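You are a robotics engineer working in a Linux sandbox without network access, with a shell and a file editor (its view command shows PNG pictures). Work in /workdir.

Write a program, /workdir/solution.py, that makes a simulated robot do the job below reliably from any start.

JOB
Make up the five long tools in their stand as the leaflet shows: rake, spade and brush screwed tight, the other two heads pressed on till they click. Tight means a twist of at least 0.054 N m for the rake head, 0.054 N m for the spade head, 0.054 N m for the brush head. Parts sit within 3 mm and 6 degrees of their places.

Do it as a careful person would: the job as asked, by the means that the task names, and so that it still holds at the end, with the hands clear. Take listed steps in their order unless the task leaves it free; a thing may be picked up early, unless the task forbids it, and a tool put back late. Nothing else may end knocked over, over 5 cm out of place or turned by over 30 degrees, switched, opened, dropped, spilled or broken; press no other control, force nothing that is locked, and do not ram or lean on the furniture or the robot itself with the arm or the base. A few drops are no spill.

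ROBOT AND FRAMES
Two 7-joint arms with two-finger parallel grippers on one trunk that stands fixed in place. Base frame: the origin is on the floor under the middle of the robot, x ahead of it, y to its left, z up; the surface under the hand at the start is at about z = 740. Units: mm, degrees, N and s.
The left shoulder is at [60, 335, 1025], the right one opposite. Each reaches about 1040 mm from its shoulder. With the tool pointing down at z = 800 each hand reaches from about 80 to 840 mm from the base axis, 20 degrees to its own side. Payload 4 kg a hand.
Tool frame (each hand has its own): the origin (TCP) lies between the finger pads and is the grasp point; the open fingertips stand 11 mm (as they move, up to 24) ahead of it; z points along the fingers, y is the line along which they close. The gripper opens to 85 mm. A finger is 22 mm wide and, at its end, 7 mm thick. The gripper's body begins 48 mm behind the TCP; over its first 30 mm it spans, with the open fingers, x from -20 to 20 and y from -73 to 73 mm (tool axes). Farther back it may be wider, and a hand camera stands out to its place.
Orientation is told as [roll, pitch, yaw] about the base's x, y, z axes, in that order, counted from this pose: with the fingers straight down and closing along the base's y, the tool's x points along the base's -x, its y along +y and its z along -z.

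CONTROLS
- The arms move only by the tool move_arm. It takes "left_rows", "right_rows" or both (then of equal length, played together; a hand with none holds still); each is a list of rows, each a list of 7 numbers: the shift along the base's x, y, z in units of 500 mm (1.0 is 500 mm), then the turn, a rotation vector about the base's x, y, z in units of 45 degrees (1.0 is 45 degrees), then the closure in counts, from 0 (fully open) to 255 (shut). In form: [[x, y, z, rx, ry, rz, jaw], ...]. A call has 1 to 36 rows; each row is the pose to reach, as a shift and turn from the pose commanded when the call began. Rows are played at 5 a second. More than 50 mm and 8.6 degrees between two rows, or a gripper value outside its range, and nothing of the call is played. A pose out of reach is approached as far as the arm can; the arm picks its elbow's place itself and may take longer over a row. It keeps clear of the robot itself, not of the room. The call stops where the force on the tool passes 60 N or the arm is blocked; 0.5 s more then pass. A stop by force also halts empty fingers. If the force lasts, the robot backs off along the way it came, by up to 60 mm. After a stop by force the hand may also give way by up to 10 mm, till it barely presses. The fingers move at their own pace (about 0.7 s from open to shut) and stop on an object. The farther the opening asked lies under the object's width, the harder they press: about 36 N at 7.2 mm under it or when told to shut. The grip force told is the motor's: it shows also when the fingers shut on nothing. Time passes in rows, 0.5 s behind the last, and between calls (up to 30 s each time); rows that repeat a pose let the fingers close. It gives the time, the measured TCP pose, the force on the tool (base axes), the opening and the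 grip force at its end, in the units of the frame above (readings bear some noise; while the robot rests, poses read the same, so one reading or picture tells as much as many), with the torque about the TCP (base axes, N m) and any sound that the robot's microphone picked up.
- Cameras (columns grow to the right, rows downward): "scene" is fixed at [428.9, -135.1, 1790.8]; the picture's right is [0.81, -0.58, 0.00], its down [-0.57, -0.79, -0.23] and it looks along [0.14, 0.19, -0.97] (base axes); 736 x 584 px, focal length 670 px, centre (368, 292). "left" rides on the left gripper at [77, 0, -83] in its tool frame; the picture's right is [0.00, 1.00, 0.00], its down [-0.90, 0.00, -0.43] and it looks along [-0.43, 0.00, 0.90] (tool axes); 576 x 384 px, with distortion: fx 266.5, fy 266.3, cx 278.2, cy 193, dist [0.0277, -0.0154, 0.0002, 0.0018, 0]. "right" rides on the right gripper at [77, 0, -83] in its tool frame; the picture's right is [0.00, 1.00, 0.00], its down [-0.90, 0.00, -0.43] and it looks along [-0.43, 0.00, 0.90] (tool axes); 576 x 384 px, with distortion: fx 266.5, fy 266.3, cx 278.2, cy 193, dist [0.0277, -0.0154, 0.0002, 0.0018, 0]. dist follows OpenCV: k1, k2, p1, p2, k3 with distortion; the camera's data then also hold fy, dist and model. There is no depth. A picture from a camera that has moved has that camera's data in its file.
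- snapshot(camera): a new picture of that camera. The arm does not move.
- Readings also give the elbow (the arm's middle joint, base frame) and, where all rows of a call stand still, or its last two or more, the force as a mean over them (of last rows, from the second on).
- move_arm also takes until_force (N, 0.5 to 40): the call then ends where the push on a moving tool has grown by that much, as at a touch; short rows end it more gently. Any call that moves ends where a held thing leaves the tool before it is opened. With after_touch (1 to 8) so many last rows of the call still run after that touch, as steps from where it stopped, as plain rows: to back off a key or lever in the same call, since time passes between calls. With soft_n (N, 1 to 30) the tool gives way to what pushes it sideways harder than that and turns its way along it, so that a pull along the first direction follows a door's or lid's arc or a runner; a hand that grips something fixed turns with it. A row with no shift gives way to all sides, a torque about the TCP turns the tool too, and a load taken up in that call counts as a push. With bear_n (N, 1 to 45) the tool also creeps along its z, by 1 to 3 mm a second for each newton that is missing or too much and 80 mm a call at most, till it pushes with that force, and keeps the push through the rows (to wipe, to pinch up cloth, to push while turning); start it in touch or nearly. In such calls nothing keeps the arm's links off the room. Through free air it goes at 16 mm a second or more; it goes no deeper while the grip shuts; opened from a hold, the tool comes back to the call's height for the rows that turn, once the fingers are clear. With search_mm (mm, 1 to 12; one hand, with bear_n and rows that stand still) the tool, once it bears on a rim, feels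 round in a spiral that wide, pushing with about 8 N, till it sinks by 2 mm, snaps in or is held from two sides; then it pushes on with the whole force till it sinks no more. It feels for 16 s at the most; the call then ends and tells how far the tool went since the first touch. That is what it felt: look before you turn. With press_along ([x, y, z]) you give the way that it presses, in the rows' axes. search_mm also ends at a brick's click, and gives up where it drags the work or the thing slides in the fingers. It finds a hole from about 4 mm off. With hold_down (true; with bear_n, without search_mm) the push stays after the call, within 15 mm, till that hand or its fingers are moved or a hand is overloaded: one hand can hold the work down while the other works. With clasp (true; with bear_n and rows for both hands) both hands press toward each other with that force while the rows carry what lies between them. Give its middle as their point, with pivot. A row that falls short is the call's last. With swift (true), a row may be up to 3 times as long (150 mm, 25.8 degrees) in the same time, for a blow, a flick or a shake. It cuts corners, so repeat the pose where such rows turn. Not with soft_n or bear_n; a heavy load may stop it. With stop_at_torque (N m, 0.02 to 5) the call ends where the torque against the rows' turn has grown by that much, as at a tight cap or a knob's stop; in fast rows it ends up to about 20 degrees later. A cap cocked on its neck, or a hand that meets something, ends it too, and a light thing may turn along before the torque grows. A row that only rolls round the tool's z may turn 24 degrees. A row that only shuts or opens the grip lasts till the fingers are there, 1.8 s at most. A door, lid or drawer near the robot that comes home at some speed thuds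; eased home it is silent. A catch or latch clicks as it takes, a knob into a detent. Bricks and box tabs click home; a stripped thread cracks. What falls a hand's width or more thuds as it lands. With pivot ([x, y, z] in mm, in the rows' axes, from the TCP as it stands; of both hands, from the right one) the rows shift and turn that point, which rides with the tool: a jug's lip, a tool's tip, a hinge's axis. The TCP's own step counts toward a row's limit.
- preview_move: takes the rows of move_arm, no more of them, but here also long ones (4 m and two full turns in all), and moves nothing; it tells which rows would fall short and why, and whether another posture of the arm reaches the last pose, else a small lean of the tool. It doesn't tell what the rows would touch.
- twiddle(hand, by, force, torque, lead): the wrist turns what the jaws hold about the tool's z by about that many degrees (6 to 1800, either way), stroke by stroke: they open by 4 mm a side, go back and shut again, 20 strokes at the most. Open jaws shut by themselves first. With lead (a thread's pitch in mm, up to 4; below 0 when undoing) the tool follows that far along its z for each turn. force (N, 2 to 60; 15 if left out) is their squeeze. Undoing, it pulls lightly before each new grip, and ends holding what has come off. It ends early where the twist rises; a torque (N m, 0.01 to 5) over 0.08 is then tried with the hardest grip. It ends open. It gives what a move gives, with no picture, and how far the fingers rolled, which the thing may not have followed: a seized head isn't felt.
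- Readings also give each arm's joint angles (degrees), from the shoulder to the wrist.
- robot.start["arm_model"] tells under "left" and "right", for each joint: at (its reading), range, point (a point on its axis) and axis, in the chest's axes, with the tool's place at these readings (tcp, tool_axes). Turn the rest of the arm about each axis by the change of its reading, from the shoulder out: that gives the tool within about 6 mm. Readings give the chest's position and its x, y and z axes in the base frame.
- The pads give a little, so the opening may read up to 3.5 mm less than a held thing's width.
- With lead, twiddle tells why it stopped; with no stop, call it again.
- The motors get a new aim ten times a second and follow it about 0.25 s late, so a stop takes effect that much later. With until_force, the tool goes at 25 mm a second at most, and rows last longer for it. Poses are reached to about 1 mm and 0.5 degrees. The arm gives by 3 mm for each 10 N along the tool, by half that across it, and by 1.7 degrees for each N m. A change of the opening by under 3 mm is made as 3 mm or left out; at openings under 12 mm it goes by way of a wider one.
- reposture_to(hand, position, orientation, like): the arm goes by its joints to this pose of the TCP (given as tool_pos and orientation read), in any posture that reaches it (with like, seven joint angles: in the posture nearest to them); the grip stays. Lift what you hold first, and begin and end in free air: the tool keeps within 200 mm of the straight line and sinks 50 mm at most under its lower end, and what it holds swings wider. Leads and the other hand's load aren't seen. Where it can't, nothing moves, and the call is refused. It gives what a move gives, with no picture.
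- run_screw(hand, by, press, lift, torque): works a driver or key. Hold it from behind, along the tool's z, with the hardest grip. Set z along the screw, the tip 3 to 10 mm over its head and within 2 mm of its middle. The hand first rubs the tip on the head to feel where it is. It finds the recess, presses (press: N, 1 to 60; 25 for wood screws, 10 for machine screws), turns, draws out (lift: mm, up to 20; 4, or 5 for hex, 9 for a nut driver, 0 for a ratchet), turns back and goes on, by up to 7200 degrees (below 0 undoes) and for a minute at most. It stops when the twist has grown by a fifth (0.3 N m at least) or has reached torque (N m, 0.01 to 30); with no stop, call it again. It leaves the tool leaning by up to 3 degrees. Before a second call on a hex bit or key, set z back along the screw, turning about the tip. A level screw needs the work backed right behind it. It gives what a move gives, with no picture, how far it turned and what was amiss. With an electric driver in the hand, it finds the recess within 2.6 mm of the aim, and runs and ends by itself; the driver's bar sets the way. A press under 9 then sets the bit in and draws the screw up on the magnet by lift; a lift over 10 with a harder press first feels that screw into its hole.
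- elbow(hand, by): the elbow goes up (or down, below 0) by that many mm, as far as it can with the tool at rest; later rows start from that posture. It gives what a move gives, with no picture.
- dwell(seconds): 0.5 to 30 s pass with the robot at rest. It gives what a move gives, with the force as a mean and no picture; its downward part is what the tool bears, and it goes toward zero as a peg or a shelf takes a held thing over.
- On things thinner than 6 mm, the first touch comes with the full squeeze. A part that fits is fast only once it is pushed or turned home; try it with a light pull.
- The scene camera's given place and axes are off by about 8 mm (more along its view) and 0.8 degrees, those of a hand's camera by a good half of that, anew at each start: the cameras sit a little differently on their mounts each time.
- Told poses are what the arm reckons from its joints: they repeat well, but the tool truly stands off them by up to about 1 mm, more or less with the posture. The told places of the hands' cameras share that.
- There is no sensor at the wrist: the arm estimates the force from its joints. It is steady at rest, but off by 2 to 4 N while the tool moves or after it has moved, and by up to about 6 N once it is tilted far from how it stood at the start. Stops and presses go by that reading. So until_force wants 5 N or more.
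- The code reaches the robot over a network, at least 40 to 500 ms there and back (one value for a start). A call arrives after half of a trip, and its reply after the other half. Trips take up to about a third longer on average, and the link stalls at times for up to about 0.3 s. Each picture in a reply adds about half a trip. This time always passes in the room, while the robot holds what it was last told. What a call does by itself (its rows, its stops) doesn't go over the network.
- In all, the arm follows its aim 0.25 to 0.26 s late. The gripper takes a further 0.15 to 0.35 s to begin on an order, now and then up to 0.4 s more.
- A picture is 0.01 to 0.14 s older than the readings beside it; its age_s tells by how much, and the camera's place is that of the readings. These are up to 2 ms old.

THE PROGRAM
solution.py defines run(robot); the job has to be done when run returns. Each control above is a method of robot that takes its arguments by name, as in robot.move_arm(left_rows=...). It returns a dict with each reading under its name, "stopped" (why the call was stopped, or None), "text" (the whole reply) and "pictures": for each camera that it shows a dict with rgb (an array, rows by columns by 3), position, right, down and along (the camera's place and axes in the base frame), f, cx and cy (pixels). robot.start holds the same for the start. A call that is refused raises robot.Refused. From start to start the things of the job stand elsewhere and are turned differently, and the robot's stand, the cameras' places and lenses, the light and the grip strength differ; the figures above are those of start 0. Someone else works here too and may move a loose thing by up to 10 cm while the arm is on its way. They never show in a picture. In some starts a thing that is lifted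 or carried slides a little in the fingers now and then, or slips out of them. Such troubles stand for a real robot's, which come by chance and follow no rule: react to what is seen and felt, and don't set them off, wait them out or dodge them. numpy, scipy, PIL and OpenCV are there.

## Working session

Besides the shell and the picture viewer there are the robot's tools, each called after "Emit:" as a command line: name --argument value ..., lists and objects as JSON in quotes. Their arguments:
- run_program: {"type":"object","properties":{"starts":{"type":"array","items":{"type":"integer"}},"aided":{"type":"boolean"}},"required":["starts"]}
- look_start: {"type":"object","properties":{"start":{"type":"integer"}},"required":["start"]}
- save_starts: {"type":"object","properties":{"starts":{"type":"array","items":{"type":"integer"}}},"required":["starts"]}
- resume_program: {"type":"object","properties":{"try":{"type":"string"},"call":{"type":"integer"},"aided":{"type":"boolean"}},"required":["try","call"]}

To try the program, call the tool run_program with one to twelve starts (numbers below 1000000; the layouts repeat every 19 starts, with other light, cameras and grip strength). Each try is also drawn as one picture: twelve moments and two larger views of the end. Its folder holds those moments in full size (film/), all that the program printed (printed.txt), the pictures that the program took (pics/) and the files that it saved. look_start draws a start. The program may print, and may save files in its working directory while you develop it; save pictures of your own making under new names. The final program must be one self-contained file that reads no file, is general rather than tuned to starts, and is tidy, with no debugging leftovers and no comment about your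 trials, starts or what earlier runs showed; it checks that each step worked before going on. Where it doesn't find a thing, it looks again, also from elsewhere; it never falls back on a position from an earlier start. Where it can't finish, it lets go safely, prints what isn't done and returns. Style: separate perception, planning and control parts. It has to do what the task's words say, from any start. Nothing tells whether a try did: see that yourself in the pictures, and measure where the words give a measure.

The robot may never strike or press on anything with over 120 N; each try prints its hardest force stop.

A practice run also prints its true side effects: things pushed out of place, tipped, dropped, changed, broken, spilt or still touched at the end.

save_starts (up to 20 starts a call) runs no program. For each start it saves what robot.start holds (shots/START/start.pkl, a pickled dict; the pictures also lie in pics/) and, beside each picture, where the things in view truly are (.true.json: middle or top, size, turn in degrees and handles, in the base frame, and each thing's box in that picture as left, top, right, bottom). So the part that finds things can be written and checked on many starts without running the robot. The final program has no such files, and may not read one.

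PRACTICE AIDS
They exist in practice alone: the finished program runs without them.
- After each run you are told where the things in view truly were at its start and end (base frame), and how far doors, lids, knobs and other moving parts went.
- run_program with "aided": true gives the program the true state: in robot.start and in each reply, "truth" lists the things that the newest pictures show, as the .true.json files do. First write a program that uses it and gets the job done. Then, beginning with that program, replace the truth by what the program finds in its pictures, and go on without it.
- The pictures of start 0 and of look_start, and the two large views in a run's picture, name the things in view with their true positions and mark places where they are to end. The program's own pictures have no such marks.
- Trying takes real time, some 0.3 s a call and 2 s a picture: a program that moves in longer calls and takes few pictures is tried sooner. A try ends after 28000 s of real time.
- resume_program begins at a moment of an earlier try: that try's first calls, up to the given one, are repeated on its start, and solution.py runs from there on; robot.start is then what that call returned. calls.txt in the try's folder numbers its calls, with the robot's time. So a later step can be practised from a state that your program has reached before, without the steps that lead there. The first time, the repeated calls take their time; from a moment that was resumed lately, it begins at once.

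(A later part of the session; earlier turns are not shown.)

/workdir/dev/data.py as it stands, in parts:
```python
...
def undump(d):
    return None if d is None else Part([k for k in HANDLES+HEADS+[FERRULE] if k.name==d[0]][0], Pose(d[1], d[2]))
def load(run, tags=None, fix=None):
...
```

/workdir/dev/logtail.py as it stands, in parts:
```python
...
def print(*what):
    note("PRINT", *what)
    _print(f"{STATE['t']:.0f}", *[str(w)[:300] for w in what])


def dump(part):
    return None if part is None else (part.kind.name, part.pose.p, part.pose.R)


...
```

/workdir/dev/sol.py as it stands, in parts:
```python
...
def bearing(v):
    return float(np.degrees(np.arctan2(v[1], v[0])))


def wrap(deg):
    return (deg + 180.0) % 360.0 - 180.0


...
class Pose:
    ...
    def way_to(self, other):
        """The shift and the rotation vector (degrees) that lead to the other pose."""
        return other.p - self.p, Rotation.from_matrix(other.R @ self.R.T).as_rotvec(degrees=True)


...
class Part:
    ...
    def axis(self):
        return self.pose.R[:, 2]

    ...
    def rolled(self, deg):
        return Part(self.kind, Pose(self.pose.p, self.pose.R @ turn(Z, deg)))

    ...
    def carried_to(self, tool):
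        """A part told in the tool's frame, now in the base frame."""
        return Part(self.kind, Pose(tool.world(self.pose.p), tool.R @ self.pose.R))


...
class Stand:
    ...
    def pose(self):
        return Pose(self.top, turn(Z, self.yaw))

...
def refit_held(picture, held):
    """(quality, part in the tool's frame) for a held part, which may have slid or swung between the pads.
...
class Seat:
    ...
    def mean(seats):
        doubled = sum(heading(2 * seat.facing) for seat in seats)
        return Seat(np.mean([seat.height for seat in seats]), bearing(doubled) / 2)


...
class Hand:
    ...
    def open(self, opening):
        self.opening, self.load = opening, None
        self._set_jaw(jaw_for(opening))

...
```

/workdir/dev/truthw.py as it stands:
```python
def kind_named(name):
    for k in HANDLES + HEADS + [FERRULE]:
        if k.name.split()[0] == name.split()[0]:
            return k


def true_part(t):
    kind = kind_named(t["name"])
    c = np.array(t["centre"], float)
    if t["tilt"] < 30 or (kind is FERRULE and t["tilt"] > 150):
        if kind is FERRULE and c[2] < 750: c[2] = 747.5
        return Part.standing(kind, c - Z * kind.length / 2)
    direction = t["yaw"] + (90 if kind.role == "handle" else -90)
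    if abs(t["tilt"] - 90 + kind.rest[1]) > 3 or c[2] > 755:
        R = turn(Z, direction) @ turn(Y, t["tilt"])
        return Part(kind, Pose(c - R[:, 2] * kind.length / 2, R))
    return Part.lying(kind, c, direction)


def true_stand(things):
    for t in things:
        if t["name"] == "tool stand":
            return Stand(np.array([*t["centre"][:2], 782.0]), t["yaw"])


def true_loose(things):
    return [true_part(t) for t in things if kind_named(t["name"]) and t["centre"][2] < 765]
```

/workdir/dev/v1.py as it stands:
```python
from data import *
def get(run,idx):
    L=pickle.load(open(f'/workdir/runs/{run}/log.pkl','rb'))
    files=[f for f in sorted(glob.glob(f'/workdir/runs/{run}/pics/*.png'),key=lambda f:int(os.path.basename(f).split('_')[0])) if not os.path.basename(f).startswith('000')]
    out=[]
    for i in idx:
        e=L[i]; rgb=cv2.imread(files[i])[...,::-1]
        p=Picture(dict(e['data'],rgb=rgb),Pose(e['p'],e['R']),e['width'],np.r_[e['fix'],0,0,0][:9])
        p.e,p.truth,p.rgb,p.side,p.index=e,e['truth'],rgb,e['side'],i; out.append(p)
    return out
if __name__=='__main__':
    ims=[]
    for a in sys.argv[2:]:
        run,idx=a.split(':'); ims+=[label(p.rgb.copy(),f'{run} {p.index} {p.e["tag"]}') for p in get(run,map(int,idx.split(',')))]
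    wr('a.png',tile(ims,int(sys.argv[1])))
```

Emit:
run_program --starts '[400,401,402,403,405,406,407,408,410,412,413,415]' --aided true

```text
start 400: the program ran to its end; ended at 1962 s after 851 calls; force stops 0; side effects: none; picture: runs/052_start400/film.png
truly, at the start (base frame, mm): tool stand middle [724.0, 23.0, 761.0], turned -93.0 degrees; red tool handle middle [489.0, -15.0, 748.0], turned -91.0 degrees; ferrule middle [538.0, 200.0, 747.0], turned 92.0 degrees; yellow tool handle middle [486.0, 142.0, 748.0], turned -94.0 degrees; ferrule middle [564.0, 257.0, 747.0], turned -106.0 degrees; green tool handle middle [495.0, -50.0, 748.0], turned -90.0 degrees; ferrule middle [690.0, 238.0, 747.0], turned -83.0 degrees; blue tool handle middle [468.0, 96.0, 748.0], turned -96.0 degrees; ferrule middle [638.0, 104.0, 747.0], turned 179.0 degrees; white tool handle middle [510.0, 43.0, 748.0], turned -84.0 degrees; ferrule middle [640.0, -71.0, 747.0], turned -22.0 degrees; rake head middle [487.0, -102.0, 745.0], turned -141.0 degrees; spade head middle [617.0, -10.0, 745.0], turned -105.0 degrees; brush head middle [587.0, -92.0, 747.0], turned 125.0 degrees; tamper head middle [731.0, -260.0, 751.0], turned -74.0 degrees; wiper head middle [476.0, -284.0, 748.0], turned 119.0 degrees
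truly, at the end (base frame, mm): tool stand middle [724.0, 23.0, 761.0], turned -93.0 degrees; red tool handle middle [739.0, 132.0, 830.0], turned -91.0 degrees; yellow tool handle middle [736.0, 77.0, 830.0], turned -93.0 degrees; green tool handle middle [495.0, -50.0, 748.0], turned -90.0 degrees; ferrule middle [690.0, 238.0, 747.0], turned -83.0 degrees; blue tool handle middle [468.0, 96.0, 748.0], turned -96.0 degrees; ferrule middle [638.0, 104.0, 747.0], turned 179.0 degrees; white tool handle middle [510.0, 43.0, 748.0], turned -84.0 degrees; ferrule middle [640.0, -71.0, 747.0], turned -22.0 degrees; rake head middle [739.0, 132.0, 925.0], turned 83.0 degrees; spade head middle [617.0, -10.0, 745.0], turned -105.0 degrees; brush head middle [587.0, -92.0, 747.0], turned 125.0 degrees; tamper head middle [731.0, -260.0, 751.0], turned -74.0 degrees; wiper head middle [476.0, -284.0, 748.0], turned 119.0 degrees
623 Setback: the rake does not face as it should.
1051 Setback: the rake does not face as it should.
1523 Setback: the rake does not face as it should.
1948 Setback: the rake does not face as it should.
1948 Giving up.
1962 Not done: the green handle at the green dot, the blue handle at the blue dot, the white handle at the white dot, the ferrule at the red dot, the ferrule at the yellow dot, the ferrule at the green dot, the ferrule at the blue dot, the ferrule at the white dot, the rake at the red dot, the spade at t
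1962 end, cpu 423, 113 pictures

start 401: the program ran to its end; ended at 1243 s after 484 calls; force stops 0; side effects: none; picture: runs/052_start401/film.png
truly, at the start (base frame, mm): tool stand middle [714.0, 27.0, 761.0], turned -103.0 degrees; red tool handle middle [522.0, -60.0, 748.0], turned -88.0 degrees; ferrule middle [441.0, 23.0, 747.0], turned -166.0 degrees; yellow tool handle middle [538.0, 102.0, 748.0], turned -95.0 degrees; ferrule middle [532.0, 279.0, 747.0], turned -116.0 degrees; green tool handle middle [545.0, -100.0, 748.0], turned -90.0 degrees; ferrule middle [700.0, 294.0, 747.0], turned -55.0 degrees; blue tool handle middle [546.0, 45.0, 748.0], turned -80.0 degrees; ferrule middle [454.0, 221.0, 747.0], turned 166.0 degrees; white tool handle middle [545.0, -14.0, 748.0], turned -90.0 degrees; ferrule middle [617.0, 282.0, 747.0], turned -66.0 degrees; rake head middle [608.0, -155.0, 745.0], turned 174.0 degrees; spade head middle [512.0, -315.0, 745.0], turned 27.0 degrees; brush head middle [706.0, -412.0, 747.0], turned 68.0 degrees; tamper head middle [761.0, -256.0, 751.0], turned 84.0 degrees; wiper head middle [647.0, -303.0, 748.0], turned -77.0 degrees
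truly, at the end (base frame, mm): tool stand middle [714.0, 26.0, 761.0], turned -103.0 degrees; red tool handle middle [747.0, 132.0, 830.0], turned -103.0 degrees; ferrule middle [441.0, 23.0, 747.0], turned -166.0 degrees; yellow tool handle middle [734.0, 78.0, 830.0], turned -106.0 degrees; ferrule middle [532.0, 279.0, 747.0], turned -116.0 degrees; green tool handle middle [545.0, -100.0, 748.0], turned -90.0 degrees; ferrule middle [700.0, 294.0, 747.0], turned -55.0 degrees; blue tool handle middle [546.0, 45.0, 748.0], turned -80.0 degrees; ferrule middle [454.0, 221.0, 747.0], turned 166.0 degrees; white tool handle middle [545.0, -14.0, 748.0], turned -90.0 degrees; ferrule middle [617.0, 282.0, 747.0], turned -66.0 degrees; rake head middle [747.0, 132.0, 922.0], turned 90.0 degrees; spade head middle [734.0, 78.0, 926.0], turned 71.0 degrees; brush head middle [706.0, -412.0, 747.0], turned 68.0 degrees; tamper head middle [761.0, -256.0, 751.0], turned 84.0 degrees; wiper head middle [647.0, -303.0, 748.0], turned -77.0 degrees
1242 Not done: the green handle at the green dot, the blue handle at the blue dot, the white handle at the white dot, the ferrule at the red dot, the ferrule at the yellow dot, the ferrule at the green dot, the ferrule at the blue dot, the ferrule at the white dot, the brush at the green dot, the tamper 
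1242 end, cpu 26, 48 pictures

start 402: the program ran to its end; ended at 1122 s after 524 calls; force stops 0; side effects: none; picture: runs/052_start402/film.png
truly, at the start (base frame, mm): tool stand middle [659.0, 61.0, 761.0], turned -101.0 degrees; red tool handle middle [493.0, 50.0, 748.0], turned -80.0 degrees; ferrule middle [559.0, 241.0, 747.0], turned 118.0 degrees; yellow tool handle middle [487.0, 191.0, 748.0], turned -96.0 degrees; ferrule middle [619.0, 311.0, 747.0], turned 87.0 degrees; green tool handle middle [492.0, -16.0, 748.0], turned -91.0 degrees; ferrule middle [526.0, 419.0, 747.0], turned -45.0 degrees; blue tool handle middle [481.0, 148.0, 748.0], turned -92.0 degrees; ferrule middle [455.0, 365.0, 747.0], turned 161.0 degrees; white tool handle middle [466.0, 101.0, 748.0], turned -93.0 degrees; ferrule middle [560.0, 286.0, 747.0], turned -10.0 degrees; rake head middle [545.0, -148.0, 745.0], turned 50.0 degrees; spade head middle [701.0, -166.0, 745.0], turned -72.0 degrees; brush head middle [702.0, -254.0, 747.0], turned -170.0 degrees; tamper head middle [473.0, -87.0, 751.0], turned 103.0 degrees; wiper head middle [628.0, -201.0, 748.0], turned 31.0 degrees
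truly, at the end (base frame, mm): tool stand middle [659.0, 61.0, 761.0], turned -101.0 degrees; red tool handle middle [688.0, 168.0, 830.0], turned -101.0 degrees; ferrule middle [559.0, 241.0, 747.0], turned 118.0 degrees; yellow tool handle middle [677.0, 113.0, 830.0], turned -104.0 degrees; ferrule middle [619.0, 311.0, 747.0], turned 87.0 degrees; green tool handle middle [492.0, -16.0, 748.0], turned -91.0 degrees; ferrule middle [526.0, 419.0, 747.0], turned -45.0 degrees; blue tool handle middle [481.0, 148.0, 748.0], turned -92.0 degrees; ferrule middle [455.0, 365.0, 747.0], turned 161.0 degrees; white tool handle middle [466.0, 101.0, 748.0], turned -93.0 degrees; ferrule middle [560.0, 286.0, 747.0], turned -10.0 degrees; rake head middle [688.0, 168.0, 922.0], turned 71.0 degrees; spade head middle [677.0, 113.0, 926.0], turned 95.0 degrees; brush head middle [702.0, -254.0, 747.0], turned -170.0 degrees; tamper head middle [471.0, -87.0, 752.0], turned 157.0 degrees; wiper head middle [628.0, -201.0, 748.0], turned 31.0 degrees
1122 Not done: the green handle at the green dot, the blue handle at the blue dot, the white handle at the white dot, the ferrule at the red dot, the ferrule at the yellow dot, the ferrule at the green dot, the ferrule at the blue dot, the ferrule at the white dot, the brush at the green dot, the tamper 
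1122 end, cpu 18, 47 pictures

start 403: the program ran to its end; ended at 1967 s after 972 calls; force stops 0; side effects: none; picture: runs/052_start403/film.png
truly, at the start (base frame, mm): tool stand middle [712.0, 35.0, 761.0], turned -90.0 degrees; red tool handle middle [560.0, -53.0, 748.0], turned -89.0 degrees; ferrule middle [534.0, -100.0, 747.0], turned -25.0 degrees; yellow tool handle middle [574.0, 102.0, 748.0], turned -76.0 degrees; ferrule middle [445.0, 275.0, 747.0], turned 68.0 degrees; green tool handle middle [610.0, -145.0, 748.0], turned -93.0 degrees; ferrule middle [735.0, 268.0, 747.0], turned 99.0 degrees; blue tool handle middle [558.0, 48.0, 748.0], turned -91.0 degrees; ferrule middle [658.0, 244.0, 747.0], turned -159.0 degrees; white tool handle middle [531.0, -1.0, 748.0], turned -91.0 degrees; ferrule middle [521.0, 227.0, 747.0], turned -40.0 degrees; rake head middle [747.0, -271.0, 745.0], turned 7.0 degrees; spade head middle [539.0, -259.0, 745.0], turned 90.0 degrees; brush head middle [547.0, -199.0, 747.0], turned -145.0 degrees; tamper head middle [794.0, -103.0, 751.0], turned 1.0 degrees; wiper head middle [793.0, -182.0, 748.0], turned -155.0 degrees
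truly, at the end (base frame, mm): tool stand middle [712.0, 35.0, 761.0], turned -90.0 degrees; red tool handle middle [720.0, 145.0, 830.0], turned -92.0 degrees; ferrule middle [534.0, -100.0, 747.0], turned -25.0 degrees; yellow tool handle middle [720.0, 90.0, 830.0], turned -88.0 degrees; ferrule middle [445.0, 275.0, 747.0], turned 68.0 degrees; green tool handle middle [610.0, -145.0, 748.0], turned -93.0 degrees; ferrule middle [735.0, 268.0, 747.0], turned 99.0 degrees; blue tool handle middle [558.0, 48.0, 748.0], turned -91.0 degrees; ferrule middle [658.0, 244.0, 747.0], turned -159.0 degrees; white tool handle middle [531.0, -1.0, 748.0], turned -91.0 degrees; ferrule middle [521.0, 227.0, 747.0], turned -40.0 degrees; rake head middle [720.0, 145.0, 922.0], turned 101.0 degrees; spade head middle [720.0, 90.0, 929.0], turned 88.0 degrees; brush head middle [547.0, -199.0, 747.0], turned -145.0 degrees; tamper head middle [794.0, -103.0, 751.0], turned 1.0 degrees; wiper head middle [793.0, -182.0, 748.0], turned -155.0 degrees
919 Setback: the spade does not face as it should.
1232 Setback: the spade does not face as it should.
1640 Setback: the spade does not face as it should.
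1953 Setback: the spade does not face as it should.
1953 Giving up.
1967 Not done: the green handle at the green dot, the blue handle at the blue dot, the white handle at the white dot, the ferrule at the red dot, the ferrule at the yellow dot, the ferrule at the green dot, the ferrule at the blue dot, the ferrule at the white dot, the spade at the yellow dot, the brush 
1967 end, cpu 412, 123 pictures

start 405: the program ran to its end; ended at 1949 s after 944 calls; force stops 0; side effects: none; picture: runs/052_start405/film.png
truly, at the start (base frame, mm): tool stand middle [713.0, 157.0, 761.0], turned -91.0 degrees; red tool handle middle [533.0, 99.0, 748.0], turned -84.0 degrees; ferrule middle [618.0, 335.0, 747.0], turned -2.0 degrees; yellow tool handle middle [529.0, 274.0, 748.0], turned -93.0 degrees; ferrule middle [637.0, 293.0, 747.0], turned -106.0 degrees; green tool handle middle [545.0, 50.0, 748.0], turned -90.0 degrees; ferrule middle [578.0, 438.0, 747.0], turned -45.0 degrees; blue tool handle middle [566.0, 198.0, 748.0], turned -100.0 degrees; ferrule middle [529.0, 382.0, 747.0], turned -160.0 degrees; white tool handle middle [545.0, 150.0, 748.0], turned -90.0 degrees; ferrule middle [770.0, 343.0, 747.0], turned -155.0 degrees; rake head middle [700.0, -220.0, 745.0], turned 179.0 degrees; spade head middle [648.0, -37.0, 745.0], turned 93.0 degrees; brush head middle [533.0, 4.0, 747.0], turned 172.0 degrees; tamper head middle [537.0, -59.0, 752.0], turned -105.0 degrees; wiper head middle [721.0, -62.0, 748.0], turned 101.0 degrees
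truly, at the end (base frame, mm): tool stand middle [713.0, 157.0, 761.0], turned -91.0 degrees; red tool handle middle [723.0, 267.0, 830.0], turned -93.0 degrees; yellow tool handle middle [722.0, 212.0, 830.0], turned -89.0 degrees; ferrule middle [637.0, 293.0, 747.0], turned -106.0 degrees; green tool handle middle [545.0, 50.0, 748.0], turned -90.0 degrees; ferrule middle [578.0, 438.0, 747.0], turned -45.0 degrees; blue tool handle middle [566.0, 198.0, 748.0], turned -100.0 degrees; ferrule middle [529.0, 382.0, 747.0], turned -160.0 degrees; white tool handle middle [545.0, 150.0, 748.0], turned -90.0 degrees; ferrule middle [770.0, 343.0, 747.0], turned -155.0 degrees; rake head middle [723.0, 267.0, 922.0], turned 98.0 degrees; spade head middle [722.0, 212.0, 929.0], turned 86.0 degrees; brush head middle [533.0, 4.0, 747.0], turned 172.0 degrees; tamper head middle [537.0, -59.0, 752.0], turned -105.0 degrees; wiper head middle [721.0, -62.0, 748.0], turned 101.0 degrees
886 Setback: the spade does not face as it should.
1224 Setback: the spade does not face as it should.
1560 Setback: the spade does not face as it should.
1936 Setback: the spade does not face as it should.
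1936 Giving up.
1949 Not done: the green handle at the green dot, the blue handle at the blue dot, the white handle at the white dot, the ferrule at the red dot, the ferrule at the yellow dot, the ferrule at the green dot, the ferrule at the blue dot, the ferrule at the white dot, the spade at the yellow dot, the brush 
1949 end, cpu 506, 124 pictures

start 406: the program ran to its end; ended at 951 s after 419 calls; force stops 0; side effects: none; picture: runs/052_start406/film.png
truly, at the start (base frame, mm): tool stand middle [800.0, -79.0, 761.0], turned -87.0 degrees; red tool handle middle [634.0, -92.0, 748.0], turned -97.0 degrees; ferrule middle [530.0, 122.0, 747.0], turned -116.0 degrees; yellow tool handle middle [644.0, 114.0, 748.0], turned -104.0 degrees; ferrule middle [750.0, 165.0, 747.0], turned -106.0 degrees; green tool handle middle [606.0, -149.0, 748.0], turned -86.0 degrees; ferrule middle [636.0, 236.0, 747.0], turned -68.0 degrees; blue tool handle middle [570.0, 20.0, 748.0], turned -80.0 degrees; ferrule middle [594.0, 181.0, 747.0], turned 63.0 degrees; white tool handle middle [611.0, -40.0, 748.0], turned -86.0 degrees; ferrule middle [678.0, 332.0, 747.0], turned 36.0 degrees; rake head middle [699.0, -216.0, 745.0], turned -145.0 degrees; spade head middle [635.0, -254.0, 745.0], turned 165.0 degrees; brush head middle [517.0, -363.0, 747.0], turned 166.0 degrees; tamper head middle [778.0, -426.0, 751.0], turned -52.0 degrees; wiper head middle [688.0, -352.0, 748.0], turned -147.0 degrees
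truly, at the end (base frame, mm): tool stand middle [800.0, -79.0, 761.0], turned -87.0 degrees; red tool handle middle [802.0, 32.0, 830.0], turned -87.0 degrees; ferrule middle [530.0, 122.0, 747.0], turned -116.0 degrees; yellow tool handle middle [805.0, -24.0, 830.0], turned -88.0 degrees; ferrule middle [750.0, 165.0, 747.0], turned -106.0 degrees; green tool handle middle [606.0, -149.0, 748.0], turned -86.0 degrees; ferrule middle [636.0, 236.0, 747.0], turned -68.0 degrees; blue tool handle middle [570.0, 20.0, 748.0], turned -80.0 degrees; ferrule middle [594.0, 181.0, 747.0], turned 63.0 degrees; white tool handle middle [611.0, -40.0, 748.0], turned -86.0 degrees; ferrule middle [678.0, 332.0, 747.0], turned 36.0 degrees; rake head middle [802.0, 32.0, 922.0], turned 87.0 degrees; spade head middle [805.0, -24.0, 926.0], turned 100.0 degrees; brush head middle [517.0, -363.0, 747.0], turned 166.0 degrees; tamper head middle [778.0, -426.0, 751.0], turned -52.0 degrees; wiper head middle [688.0, -352.0, 748.0], turned -147.0 degrees
950 Not done: the green handle at the green dot, the blue handle at the blue dot, the white handle at the white dot, the ferrule at the red dot, the ferrule at the yellow dot, the ferrule at the green dot, the ferrule at the blue dot, the ferrule at the white dot, the brush at the green dot, the tamper 
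950 end, cpu 16, 44 pictures

start 407: the program ran to its end; ended at 2297 s after 999 calls; force stops 0; side effects: none; picture: runs/052_start407/film.png
truly, at the start (base frame, mm): tool stand middle [653.0, 169.0, 761.0], turned -90.0 degrees; red tool handle middle [490.0, 93.0, 748.0], turned -89.0 degrees; ferrule middle [578.0, 491.0, 747.0], turned -76.0 degrees; yellow tool handle middle [480.0, 233.0, 748.0], turned -89.0 degrees; ferrule middle [440.0, 464.0, 747.0], turned 87.0 degrees; green tool handle middle [488.0, 57.0, 748.0], turned -88.0 degrees; ferrule middle [551.0, 340.0, 747.0], turned 175.0 degrees; blue tool handle middle [497.0, 183.0, 748.0], turned -90.0 degrees; ferrule middle [733.0, 406.0, 747.0], turned 2.0 degrees; white tool handle middle [505.0, 135.0, 748.0], turned -96.0 degrees; ferrule middle [660.0, 462.0, 747.0], turned 167.0 degrees; rake head middle [544.0, -1.0, 745.0], turned -149.0 degrees; spade head middle [726.0, -29.0, 745.0], turned -19.0 degrees; brush head middle [436.0, -27.0, 747.0], turned -178.0 degrees; tamper head middle [548.0, -163.0, 751.0], turned -23.0 degrees; wiper head middle [485.0, -91.0, 748.0], turned 177.0 degrees
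truly, at the end (base frame, mm): tool stand middle [653.0, 169.0, 761.0], turned -90.0 degrees; red tool handle middle [661.0, 279.0, 830.0], turned -92.0 degrees; ferrule middle [578.0, 491.0, 747.0], turned -76.0 degrees; yellow tool handle middle [661.0, 224.0, 830.0], turned -88.0 degrees; ferrule middle [440.0, 464.0, 747.0], turned 87.0 degrees; green tool handle middle [488.0, 57.0, 748.0], turned -88.0 degrees; blue tool handle middle [497.0, 183.0, 748.0], turned -90.0 degrees; ferrule middle [733.0, 406.0, 747.0], turned 2.0 degrees; white tool handle middle [505.0, 135.0, 748.0], turned -96.0 degrees; ferrule middle [660.0, 462.0, 747.0], turned 167.0 degrees; rake head middle [661.0, 279.0, 922.0], turned 100.0 degrees; spade head middle [661.0, 224.0, 929.0], turned 86.0 degrees; brush head middle [436.0, -27.0, 747.0], turned -178.0 degrees; tamper head middle [547.0, -165.0, 752.0], turned -77.0 degrees; wiper head middle [485.0, -91.0, 748.0], turned 177.0 degrees; riser pipe middle [710.0, -400.0, 824.0], turned -90.0 degrees
1081 Setback: the spade does not face as it should.
1484 Setback: the spade does not face as it should.
1882 Setback: the spade does not face as it should.
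2282 Setback: the spade does not face as it should.
2282 Giving up.
2296 Not done: the green handle at the green dot, the blue handle at the blue dot, the white handle at the white dot, the ferrule at the red dot, the ferrule at the yellow dot, the ferrule at the green dot, the ferrule at the blue dot, the ferrule at the white dot, the spade at the yellow dot, the brush 
2296 end, cpu 327, 124 pictures

start 408: the program ran to its end; ended at 1020 s after 405 calls; force stops 0; side effects: none; picture: runs/052_start408/film.png
truly, at the start (base frame, mm): tool stand middle [642.0, -45.0, 761.0], turned -91.0 degrees; red tool handle middle [476.0, -56.0, 748.0], turned -98.0 degrees; ferrule middle [661.0, 320.0, 747.0], turned -48.0 degrees; yellow tool handle middle [469.0, 100.0, 748.0], turned -90.0 degrees; ferrule middle [419.0, 238.0, 747.0], turned 139.0 degrees; green tool handle middle [492.0, -140.0, 748.0], turned -113.0 degrees; ferrule middle [730.0, 229.0, 747.0], turned -21.0 degrees; blue tool handle middle [502.0, 46.0, 748.0], turned -94.0 degrees; ferrule middle [729.0, 49.0, 747.0], turned -161.0 degrees; white tool handle middle [482.0, -3.0, 748.0], turned -96.0 degrees; ferrule middle [520.0, 302.0, 747.0], turned -35.0 degrees; rake head middle [480.0, -246.0, 745.0], turned 62.0 degrees; spade head middle [491.0, -312.0, 745.0], turned -116.0 degrees; brush head middle [541.0, 144.0, 747.0], turned -6.0 degrees; tamper head middle [836.0, -208.0, 751.0], turned 154.0 degrees; wiper head middle [737.0, -177.0, 748.0], turned 93.0 degrees
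truly, at the end (base frame, mm): tool stand middle [642.0, -45.0, 761.0], turned -91.0 degrees; red tool handle middle [652.0, 65.0, 830.0], turned -93.0 degrees; ferrule middle [661.0, 320.0, 747.0], turned -48.0 degrees; yellow tool handle middle [651.0, 10.0, 830.0], turned -93.0 degrees; ferrule middle [419.0, 238.0, 747.0], turned 139.0 degrees; green tool handle middle [492.0, -140.0, 748.0], turned -113.0 degrees; ferrule middle [730.0, 229.0, 747.0], turned -21.0 degrees; blue tool handle middle [502.0, 46.0, 748.0], turned -94.0 degrees; ferrule middle [729.0, 49.0, 747.0], turned -161.0 degrees; white tool handle middle [482.0, -3.0, 748.0], turned -96.0 degrees; ferrule middle [520.0, 302.0, 747.0], turned -35.0 degrees; rake head middle [652.0, 65.0, 922.0], turned 81.0 degrees; spade head middle [651.0, 10.0, 926.0], turned 98.0 degrees; brush head middle [541.0, 144.0, 747.0], turned -6.0 degrees; tamper head middle [836.0, -208.0, 751.0], turned 154.0 degrees; wiper head middle [737.0, -177.0, 748.0], turned 93.0 degrees
1020 Not done: the green handle at the green dot, the blue handle at the blue dot, the white handle at the white dot, the ferrule at the red dot, the ferrule at the yellow dot, the ferrule at the green dot, the ferrule at the blue dot, the ferrule at the white dot, the brush at the green dot, the tamper 
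1020 end, cpu 16, 44 pictures

start 410: the program ran to its end; ended at 2036 s after 939 calls; force stops 0; side effects: none; picture: runs/052_start410/film.png
truly, at the start (base frame, mm): tool stand middle [691.0, 166.0, 761.0], turned -94.0 degrees; red tool handle middle [518.0, 101.0, 748.0], turned -99.0 degrees; ferrule middle [766.0, 345.0, 747.0], turned -164.0 degrees; yellow tool handle middle [545.0, 250.0, 748.0], turned -90.0 degrees; ferrule middle [529.0, 306.0, 747.0], turned -107.0 degrees; green tool handle middle [543.0, 43.0, 748.0], turned -82.0 degrees; ferrule middle [676.0, 410.0, 747.0], turned 43.0 degrees; blue tool handle middle [539.0, 198.0, 748.0], turned -98.0 degrees; ferrule middle [639.0, 351.0, 747.0], turned 1.0 degrees; white tool handle middle [545.0, 150.0, 748.0], turned -90.0 degrees; ferrule middle [474.0, 405.0, 747.0], turned -171.0 degrees; rake head middle [580.0, -34.0, 745.0], turned 66.0 degrees; spade head middle [677.0, -91.0, 745.0], turned 98.0 degrees; brush head middle [538.0, -218.0, 747.0], turned -170.0 degrees; tamper head middle [796.0, -141.0, 751.0], turned -180.0 degrees; wiper head middle [746.0, -37.0, 748.0], turned -155.0 degrees
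truly, at the end (base frame, mm): tool stand middle [691.0, 166.0, 761.0], turned -94.0 degrees; red tool handle middle [707.0, 276.0, 830.0], turned -94.0 degrees; ferrule middle [766.0, 345.0, 747.0], turned -164.0 degrees; yellow tool handle middle [703.0, 220.0, 830.0], turned -92.0 degrees; ferrule middle [529.0, 306.0, 747.0], turned -107.0 degrees; green tool handle middle [543.0, 43.0, 748.0], turned -82.0 degrees; ferrule middle [676.0, 410.0, 747.0], turned 43.0 degrees; blue tool handle middle [539.0, 198.0, 748.0], turned -98.0 degrees; white tool handle middle [545.0, 150.0, 748.0], turned -90.0 degrees; ferrule middle [474.0, 405.0, 747.0], turned -171.0 degrees; rake head middle [707.0, 276.0, 922.0], turned 97.0 degrees; spade head middle [703.0, 220.0, 929.0], turned 83.0 degrees; brush head middle [538.0, -218.0, 747.0], turned -170.0 degrees; tamper head middle [796.0, -141.0, 751.0], turned -180.0 degrees; wiper head middle [746.0, -37.0, 748.0], turned -155.0 degrees
938 Setback: the spade does not face as it should.
1302 Setback: the spade does not face as it should.
1662 Setback: the spade does not face as it should.
2023 Setback: the spade does not face as it should.
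2023 Giving up.
2036 Not done: the green handle at the green dot, the blue handle at the blue dot, the white handle at the white dot, the ferrule at the red dot, the ferrule at the yellow dot, the ferrule at the green dot, the ferrule at the blue dot, the ferrule at the white dot, the spade at the yellow dot, the brush 
2036 end, cpu 327, 123 pictures

start 412: the program ran to its end; ended at 1913 s after 772 calls; force stops 0; side effects: none; picture: runs/052_start412/film.png
truly, at the start (base frame, mm): tool stand middle [741.0, 59.0, 761.0], turned 92.0 degrees; red tool handle middle [578.0, 51.0, 748.0], turned -96.0 degrees; ferrule middle [785.0, 426.0, 747.0], turned -161.0 degrees; yellow tool handle middle [592.0, 243.0, 748.0], turned -90.0 degrees; ferrule middle [584.0, 405.0, 747.0], turned 98.0 degrees; green tool handle middle [595.0, 0.0, 748.0], turned -90.0 degrees; ferrule middle [744.0, 359.0, 747.0], turned -38.0 degrees; blue tool handle middle [591.0, 162.0, 748.0], turned -82.0 degrees; ferrule middle [658.0, 490.0, 747.0], turned 93.0 degrees; white tool handle middle [577.0, 117.0, 748.0], turned -90.0 degrees; ferrule middle [565.0, 366.0, 747.0], turned 2.0 degrees; rake head middle [849.0, 102.0, 745.0], turned -10.0 degrees; spade head middle [532.0, -55.0, 745.0], turned -32.0 degrees; brush head middle [629.0, -247.0, 747.0], turned 101.0 degrees; tamper head middle [718.0, -191.0, 751.0], turned 19.0 degrees; wiper head middle [603.0, -125.0, 748.0], turned -55.0 degrees
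truly, at the end (base frame, mm): tool stand middle [741.0, 59.0, 761.0], turned 92.0 degrees; red tool handle middle [736.0, -51.0, 830.0], turned -88.0 degrees; ferrule middle [785.0, 426.0, 747.0], turned -161.0 degrees; yellow tool handle middle [734.0, 4.0, 830.0], turned -86.0 degrees; ferrule middle [584.0, 405.0, 747.0], turned 98.0 degrees; green tool handle middle [595.0, 0.0, 748.0], turned -90.0 degrees; ferrule middle [744.0, 359.0, 747.0], turned -38.0 degrees; blue tool handle middle [591.0, 162.0, 748.0], turned -82.0 degrees; ferrule middle [658.0, 490.0, 747.0], turned 93.0 degrees; white tool handle middle [577.0, 117.0, 748.0], turned -90.0 degrees; ferrule middle [565.0, 366.0, 747.0], turned 2.0 degrees; rake head middle [849.0, 102.0, 745.0], turned -10.0 degrees; spade head middle [734.0, 4.0, 929.0], turned 87.0 degrees; brush head middle [629.0, -247.0, 747.0], turned 101.0 degrees; tamper head middle [718.0, -191.0, 751.0], turned 19.0 degrees; wiper head middle [603.0, -125.0, 748.0], turned -55.0 degrees
603 Setback: the spade does not face as it should.
1065 Setback: the spade does not face as it should.
1440 Setback: the spade does not face as it should.
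1900 Setback: the spade does not face as it should.
1900 Giving up.
1913 Not done: the green handle at the green dot, the blue handle at the blue dot, the white handle at the white dot, the ferrule at the red dot, the ferrule at the yellow dot, the ferrule at the green dot, the ferrule at the blue dot, the ferrule at the white dot, the rake at the red dot, the spade at t
1913 end, cpu 905, 117 pictures

start 413: the program ran to its end; ended at 1058 s after 446 calls; force stops 0; side effects: none; picture: runs/052_start413/film.png
truly, at the start (base frame, mm): tool stand middle [649.0, 60.0, 761.0], turned -92.0 degrees; red tool handle middle [490.0, -9.0, 748.0], turned -84.0 degrees; ferrule middle [638.0, 341.0, 747.0], turned -96.0 degrees; yellow tool handle middle [493.0, 154.0, 748.0], turned -85.0 degrees; ferrule middle [419.0, 337.0, 747.0], turned 22.0 degrees; green tool handle middle [495.0, -50.0, 748.0], turned -90.0 degrees; ferrule middle [751.0, 50.0, 747.0], turned 24.0 degrees; blue tool handle middle [498.0, 89.0, 748.0], turned -88.0 degrees; ferrule middle [744.0, 184.0, 747.0], turned 53.0 degrees; white tool handle middle [477.0, 42.0, 748.0], turned -91.0 degrees; ferrule middle [441.0, 253.0, 747.0], turned -53.0 degrees; rake head middle [417.0, -197.0, 745.0], turned -170.0 degrees; spade head middle [644.0, -156.0, 745.0], turned -135.0 degrees; brush head middle [535.0, -299.0, 747.0], turned 107.0 degrees; tamper head middle [418.0, -138.0, 752.0], turned -152.0 degrees; wiper head middle [551.0, -150.0, 748.0], turned -32.0 degrees
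truly, at the end (base frame, mm): tool stand middle [649.0, 60.0, 761.0], turned -92.0 degrees; red tool handle middle [660.0, 170.0, 830.0], turned -92.0 degrees; ferrule middle [638.0, 341.0, 747.0], turned -96.0 degrees; yellow tool handle middle [659.0, 115.0, 830.0], turned -93.0 degrees; ferrule middle [419.0, 337.0, 747.0], turned 22.0 degrees; green tool handle middle [495.0, -50.0, 748.0], turned -90.0 degrees; ferrule middle [751.0, 50.0, 747.0], turned 24.0 degrees; blue tool handle middle [498.0, 89.0, 748.0], turned -88.0 degrees; ferrule middle [744.0, 184.0, 747.0], turned 53.0 degrees; white tool handle middle [477.0, 42.0, 748.0], turned -91.0 degrees; ferrule middle [441.0, 253.0, 747.0], turned -53.0 degrees; rake head middle [660.0, 170.0, 922.0], turned 99.0 degrees; spade head middle [659.0, 115.0, 926.0], turned 79.0 degrees; brush head middle [535.0, -299.0, 747.0], turned 107.0 degrees; tamper head middle [418.0, -138.0, 752.0], turned -152.0 degrees; wiper head middle [551.0, -150.0, 748.0], turned -32.0 degrees
1058 Not done: the green handle at the green dot, the blue handle at the blue dot, the white handle at the white dot, the ferrule at the red dot, the ferrule at the yellow dot, the ferrule at the green dot, the ferrule at the blue dot, the ferrule at the white dot, the brush at the green dot, the tamper 
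1058 end, cpu 19, 44 pictures

start 415: the program ran to its end; ended at 1522 s after 786 calls; force stops 0; side effects: none; picture: runs/052_start415/film.png
truly, at the start (base frame, mm): tool stand middle [649.0, 42.0, 761.0], turned -88.0 degrees; red tool handle middle [508.0, -38.0, 748.0], turned -92.0 degrees; ferrule middle [546.0, 189.0, 747.0], turned 92.0 degrees; yellow tool handle middle [502.0, 96.0, 748.0], turned -91.0 degrees; ferrule middle [565.0, 325.0, 747.0], turned -63.0 degrees; green tool handle middle [490.0, -107.0, 748.0], turned -103.0 degrees; ferrule middle [683.0, 271.0, 747.0], turned -114.0 degrees; blue tool handle middle [469.0, 44.0, 748.0], turned -80.0 degrees; ferrule middle [608.0, 309.0, 747.0], turned 55.0 degrees; white tool handle middle [495.0, 0.0, 748.0], turned -90.0 degrees; ferrule middle [545.0, 275.0, 747.0], turned -180.0 degrees; rake head middle [582.0, -317.0, 745.0], turned -157.0 degrees; spade head middle [715.0, -270.0, 745.0], turned 171.0 degrees; brush head middle [633.0, -230.0, 747.0], turned 95.0 degrees; tamper head middle [540.0, -208.0, 751.0], turned 175.0 degrees; wiper head middle [450.0, -206.0, 748.0], turned 131.0 degrees
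truly, at the end (base frame, mm): tool stand middle [649.0, 42.0, 761.0], turned -88.0 degrees; red tool handle middle [654.0, 153.0, 830.0], turned -86.0 degrees; ferrule middle [546.0, 189.0, 747.0], turned 92.0 degrees; yellow tool handle middle [655.0, 98.0, 830.0], turned -88.0 degrees; ferrule middle [565.0, 325.0, 747.0], turned -63.0 degrees; green tool handle middle [490.0, -107.0, 748.0], turned -103.0 degrees; ferrule middle [683.0, 271.0, 747.0], turned -114.0 degrees; blue tool handle middle [469.0, 44.0, 748.0], turned -80.0 degrees; ferrule middle [608.0, 309.0, 747.0], turned 55.0 degrees; white tool handle middle [495.0, 0.0, 748.0], turned -90.0 degrees; ferrule middle [545.0, 275.0, 747.0], turned -180.0 degrees; rake head middle [654.0, 153.0, 925.0], turned 88.0 degrees; tamper head middle [540.0, -208.0, 751.0], turned 175.0 degrees; wiper head middle [450.0, -206.0, 748.0], turned 131.0 degrees
523 Setback: the rake does not face as it should.
852 Setback: the rake does not face as it should.
1180 Setback: the rake does not face as it should.
1508 Setback: the rake does not face as it should.
1508 Giving up.
1522 Not done: the green handle at the green dot, the blue handle at the blue dot, the white handle at the white dot, the ferrule at the red dot, the ferrule at the yellow dot, the ferrule at the green dot, the ferrule at the blue dot, the ferrule at the white dot, the rake at the red dot, the spade at t
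1522 end, cpu 451, 112 pictures
```

```bash
cd /workdir; cp src_v10/*.py src/; cd dev; python build.py; md5sum ../solution.py final_candidate2.py; grep -n "^def roll_of" -A34 ../src/s4_parts.py | cut -c1-175;  grep -n "^def refit_held" -A24 ../src/s4_parts.py | cut -c1-175; cat data.py | head -40
```

```text
2320 lines
f3565fd1ed8d6a502ebdb5eb3001161f  ../solution.py
f3565fd1ed8d6a502ebdb5eb3001161f  final_candidate2.py
219:def roll_of(picture, part):
220-    """By how much a held blade is rolled between the pads. The slant of the edges of its near face tells that."""
221-    material, corners = bodies_of(part.kind)[1]
222-    face = corners[corners[:, 0] * part.pose.local(picture.eye.p)[0] > 0]
223-    view, y = unit(part.middle - picture.eye.p), picture.tool.R[:, 1]
224-    freedoms = [swivel(part.axis, 12.0), slide(y), slide(np.cross(y, view)), slide(3 * view), swivel(y, 12.0)]
225-    _, seen = fit_part([(picture, None)], part, part.at(28.0), freedoms, [2.0, 0.0, 0.0, 1.0, 1.0],
226-                       [(material, part.pose.world(face)), bodies_at(part)[0]], caution=0.002)
227-    return part.pose.way_to(seen.pose)[1] @ part.axis
228-
229-
230-def tipped_fits(picture, head):
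231-    """Yields (quality, part) for the ways in which a held head may have tipped between the pads, as far as they show
232-    clearly. The qualities are lessened, the more so the farther it would have tipped."""
233-    y, pivot = picture.tool.R[:, 1], head.at(SOCKET_LENGTH / 2)
234-    for angle in (*range(-100, -10, 10), *range(20, 70, 10)):
235-        part = Part(head.kind, head.pose.turned(turn(y, angle), pivot))
236-        freedoms = [slide(y), slide(np.cross(y, unit(part.middle - picture.eye.p)))]
237-        quality, part = fit_part([(picture, None)], part, pivot, freedoms, [3.0, 9.0], caution=0.005)
238-        if quality > CLEAR - 0.02:
239-            yield quality - 0.035 - 0.0007 * abs(angle), part
240-
241-
242-def refit_held(picture, held):
243-    """(quality, part in the tool's frame) for a held part, which may have slid or swung between the pads.
244-    In the hand's shade its colours tell nothing, and only a handle is long enough to show how far off it is."""
245-    part, (x, y, z), views = held.carried_to(picture.tool), picture.tool.R.T, [(picture, None)]
246-    upward = np.cross(y, unit(part.middle - picture.eye.p))
247-    quality, seen = fit_part(views, part, part.middle, [slide(y), slide(upward)], [3.0, 9.0], caution=0.005)
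248-    if part.kind.role == "handle":
249-        part = Part(part.kind, part.pose.shifted((seen.middle - part.middle) @ y * y))
250-        bodies = bodies_at(part) + [(COLOURS[part.kind.slot], part.pose.world(box(8.0, 8.0, GRIP_LENGTH, GRIP_LENGTH)))]
251-        freedoms = [slide(x), slide(z), swivel(y, 70.0), slide(y)]
252-        quality, seen = fit_part(views, part, part.at(70.0), freedoms, [10.0, 5.0, 6.0, 0.0], bodies, caution=0.01)
253-    elif part.kind.screwed and part.kind.bladed:
242:def refit_held(picture, held):
243-    """(quality, part in the tool's frame) for a held part, which may have slid or swung between the pads.
244-    In the hand's shade its colours tell nothing, and only a handle is long enough to show how far off it is."""
245-    part, (x, y, z), views = held.carried_to(picture.tool), picture.tool.R.T, [(picture, None)]
246-    upward = np.cross(y, unit(part.middle - picture.eye.p))
247-    quality, seen = fit_part(views, part, part.middle, [slide(y), slide(upward)], [3.0, 9.0], caution=0.005)
248-    if part.kind.role == "handle":
249-        part = Part(part.kind, part.pose.shifted((seen.middle - part.middle) @ y * y))
250-        bodies = bodies_at(part) + [(COLOURS[part.kind.slot], part.pose.world(box(8.0, 8.0, GRIP_LENGTH, GRIP_LENGTH)))]
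251-        freedoms = [slide(x), slide(z), swivel(y, 70.0), slide(y)]
252-        quality, seen = fit_part(views, part, part.at(70.0), freedoms, [10.0, 5.0, 6.0, 0.0], bodies, caution=0.01)
253-    elif part.kind.screwed and part.kind.bladed:
254-        seen = seen.rolled(roll_of(picture, seen))
255-    if part.kind.role == "head":    # in poor light, a head counts as unmoved
256-        quality, seen = max([(quality, seen), (FAIR, part), *tipped_fits(picture, part)], key=lambda fit: fit[0])
257-    return quality, seen.held_by(picture.tool)
258-
259-
260-@dataclass(frozen=True)
261-class Seat:
262-    """How a part sits in the stand: how far above its home, and how far anticlockwise from its proper facing."""
263-    height: float
264-    facing: float
265-
266-    @staticmethod
from sol import *
import sol, pickle, glob, os, sys, time
exec(open('/workdir/dev/truthw.py').read())
def undump(d):
    return None if d is None else Part([k for k in HANDLES+HEADS+[FERRULE] if k.name==d[0]][0], Pose(d[1], d[2]))
def load(run, tags=None, fix=None):
    L=pickle.load(open(f'{run}/log.pkl','rb'))
    files=[f for f in sorted(glob.glob(f'{run}/pics/*.png'),key=lambda f:int(os.path.basename(f).split('_')[0])) if not os.path.basename(f).startswith('000')]
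    out=[]
    for i,(e,f) in enumerate(zip(L,files)):
        if 'data' not in e or (tags and e['tag'] not in tags): continue
        rgb=cv2.imread(f)[...,::-1]
        p=Picture(dict(e['data'],rgb=rgb),Pose(e['p'],e['R']),e['width'],np.r_[e['fix'] if fix is None else fix[e['side']],0,0,0][:9])
        p.e,p.truth,p.rgb,p.side,p.file,p.index=e,e['truth'],rgb,e['side'],f,i
        out.append(p)
    return out
def things(pics): return list({(t['name'],tuple(t['centre'])):t for p in pics for t in p.truth}.values())
def rgb_of(tone): return (np.exp(tone)-16).clip(0,255).astype(np.uint8)
def wr(name,im): cv2.imwrite('/workdir/dev/'+name,np.ascontiguousarray(im[...,::-1]))
def patch(p,c,yaw,w,h,res):
    a=np.arange(-w/2,w/2,res);b=np.arange(-h/2,h/2,res)
    P=Pose(np.array(c,float),turn(Z,yaw)).world(np.stack(np.broadcast_arrays(a[None,:],-b[:,None],0.0),-1))
    t,ok=p.sample(P);return rgb_of(t),ok
def tile(ims,cols):
    H=max(i.shape[0] for i in ims);W=max(i.shape[1] for i in ims);rows=-(-len(ims)//cols)
    M=np.zeros((rows*H,cols*W,3),np.uint8)
    for k,i in enumerate(ims): M[k//cols*H:k//cols*H+i.shape[0],k%cols*W:k%cols*W+i.shape[1]]=i
    return M
def label(im,text,sc=0.4):
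    im=np.ascontiguousarray(im);cv2.putText(im,str(text),(2,11),0,sc,(255,0,255),1);return im
def world_of(p):
    e=p.e
    return World(*e['limits'],stand=None if e['stand'] is None else Stand(*e['stand']),loose=[undump(d) for d in e['loose']],fitted=set(e['fitted']))
def calls(run,a,b,side):
    C=pickle.load(open(f'/workdir/runs/{run}/calls.pkl','rb'))[0]
    for i in range(a-1,b):
        c=C[i]; r=c.get('reply',{})
        if c['name']=='snapshot' or not r: print(i+1,c['name']); continue
        print(i+1,c['name'][:4],r['time_s'],*[r[f'{side}_{k}'] for k in ('tool_pos','gripper_width','wrist_force')],(r['stopped'] or '')[:50],r.get('heard') or '')
```

```bash
cd /workdir/dev; cat > t100.py <<'E'
from data import *
rows=[]
for run in sorted(glob.glob('/workdir/runs/04[13478]*')+glob.glob('/workdir/runs/05[02]*')):
    L=pickle.load(open(run+'/log.pkl','rb'))
    for k in ('rake','spade'):
        idx=[i for i,e in enumerate(L) if e['tag']=='check_hold' and e['load'] and e['load'][0]==k]
        if len(idx)<3: continue
        i=idx[-1]; e=L[i]; ts={t['name'].split()[0]:t for t in e['truth']}
        if k not in ts or 'tool' not in ts or ts[k]['centre'][2]<915: continue
        held=undump(e['load']); part=held.carried_to(Pose(e['p'],e['R']))
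        est=wrap(2*(bearing(part.pose.R[:,0])-ts['tool']['yaw']-90))/2
        true=wrap(2*(ts[k]['yaw']-ts['tool']['yaw']))/2
        nxt=[{t['name'].split()[0]:t for t in x['truth']} for x in L[i+1:i+3]]; nxt=[wrap(2*(t[k]['yaw']-ts['tool']['yaw']))/2 for t in nxt if k in t]
        roll=lambda h:np.degrees(np.arcsin(np.clip(-h.pose.R[1,0]*np.sign(h.pose.R[1,1]),-1,1)))
        rows.append((run.split('/')[-1],k,e['side'],idx,[roll(undump(L[j]['load'])) for j in idx[1:]],est,true,nxt[0] if nxt else np.nan,np.degrees(np.arcsin(held.axis[2]))))
pickle.dump(rows,open('rolls.pkl','wb'))
for k in ('rake','spade'):
    R=[r for r in rows if r[1]==k]; err=np.array([r[6]-r[5] for r in R]); roll=np.array([r[4][-1] for r in R]); first=np.array([r[4][0] for r in R]); side=np.array([r[2]=='left' for r in R])
    rel=np.array([r[7]-r[6] for r in R]); 
    print(k,len(R),'err',err.mean().round(1),err.std().round(1),'left',err[side].mean().round(1),'right',err[~side].mean().round(1),'release',np.nanmean(rel).round(1),np.nanstd(rel).round(1),'corr roll',np.corrcoef(roll,err)[0,1].round(2),'corr d',np.corrcoef(roll-first,err)[0,1].round(2),(roll-first).std().round(1))
    print(' '.join(f'{a:.0f}/{b:.0f}' for a,b in sorted(zip(roll,err))))
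E
python t100.py
```

```text
rake 67 err 0.2 2.0 left -0.4 right 0.4 release 0.1 0.7 corr roll -0.11 corr d -0.0 3.3
-5/3 -4/-1 -4/-1 -3/2 -3/-2 -3/2 -2/4 -2/1 -2/2 -2/0 -2/1 -2/2 -2/1 -1/-1 -1/-2 -1/1 -1/-1 -1/-0 -1/-1 -1/3 -1/-0 -1/-0 -1/2 -1/2 -1/3 -1/-3 -0/2 -0/5 0/-3 1/-2 1/-2 1/-1 1/-1 1/0 1/-1 1/-1 1/3 1/-1 1/1 1/-2 1/1 1/-3 1/-1 2/1 2/0 2/1 2/3 2/-2 2/-1 2/3 2/-1 2/-1 3/0 3/-0 3/1 3/-5 3/1 3/3 3/1 4/1 4/0 4/2 4/1 5/2 5/-6 5/2 6/1
spade 66 err 0.1 2.3 left 0.0 right 0.1 release 0.0 0.7 corr roll -0.19 corr d 0.48 3.2
-12/1 -11/-2 -10/1 -10/0 -10/-0 -9/1 -9/3 -9/-1 -9/1 -8/2 -8/1 -8/1 -8/1 -8/2 -8/-2 -7/4 -7/1 -7/-0 -6/2 -6/2 -6/4 -6/-4 -6/3 -5/-3 -3/1 -3/2 -2/-1 -2/-2 -1/-6 -1/-1 -0/-1 -0/9 -0/0 -0/0 0/-0 1/0 2/-4 2/2 2/0 2/-1 4/-0 4/-2 5/1 5/0 5/-1 5/-3 5/2 6/-2 6/0 6/-2 6/-2 7/0 7/-4 7/-2 8/-2 8/-2 8/-1 9/-2 9/-0 9/-1 10/-1 10/-0 11/1 12/-1 13/2 16/5
```

```bash
cd /workdir/dev; cat > t101.py <<'E'
from v1 import *
rows=pickle.load(open('rolls.pkl','rb')); out=[]
for run,k,side,idx,rolls,est,true,nxt,tip in rows:
    idx=idx[-3:]; P=get(run,idx)
    if P[0].e['call']<P[2].e['call']-25: continue
    last=undump(P[2].e['load']); right=last.rolled(true-est)   # as it truly sits
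    errs=[]
    for j,p in enumerate(P):
        q,h=refit_held(p,undump(p.e['load']))
        errs.append(right.pose.way_to(h.pose)[1]@right.axis)
    out.append((k,run,idx,errs,true-est))
pickle.dump(out,open('rolls2.pkl','wb'))
for k in('rake','spade'):
    E=np.array([o[3] for o in out if o[0]==k])
    print(k,len(E),'mean',E.mean(0).round(1),'sd',E.std(0).round(1),'| 1+2',E[:,:2].mean(1).std().round(2),'2+3',E[:,1:].mean(1).std().round(2),'all',E.mean(1).std().round(2),'median',np.median(E,1).std().round(2),'max',np.abs(E).max(0).round(),np.abs(E.mean(1)).max().round(1),np.abs(np.median(E,1)).max().round(1))
print([(o[1],o[2],np.round(o[3]).tolist()) for o in out if np.abs(o[3][1])>4.2])
E
time python t101.py
```

```text
rake 65 mean [-0.3 -0.3  0.7] sd [2.2 2.  1.2] | 1+2 1.86 2+3 1.25 all 1.34 median 1.46 max [8. 6. 4.] 4.5 4.6
spade 66 mean [ 0.2 -0.1 -0.9] sd [2.5 2.2 2.2] | 1+2 2.15 2+3 1.82 all 1.85 median 1.87 max [ 7.  9. 11.] 6.5 5.6
[('041_start12', [75, 76, 77], [-7.0, -4.0, -3.0]), ('041_start15', [62, 63, 64], [-0.0, -5.0, 2.0]), ('041_start8', [64, 65, 66], [3.0, 4.0, -3.0]), ('044_start222', [63, 64, 65], [3.0, 6.0, 1.0]), ('047_start306', [53, 54, 55], [8.0, 5.0, 1.0]), ('052_start401', [37, 38, 39], [-1.0, -5.0, -2.0]), ('052_start402', [36, 37, 38], [-5.0, -9.0, -6.0])]
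real	0m58.689s
user	0m58.110s
sys	0m0.200s
```

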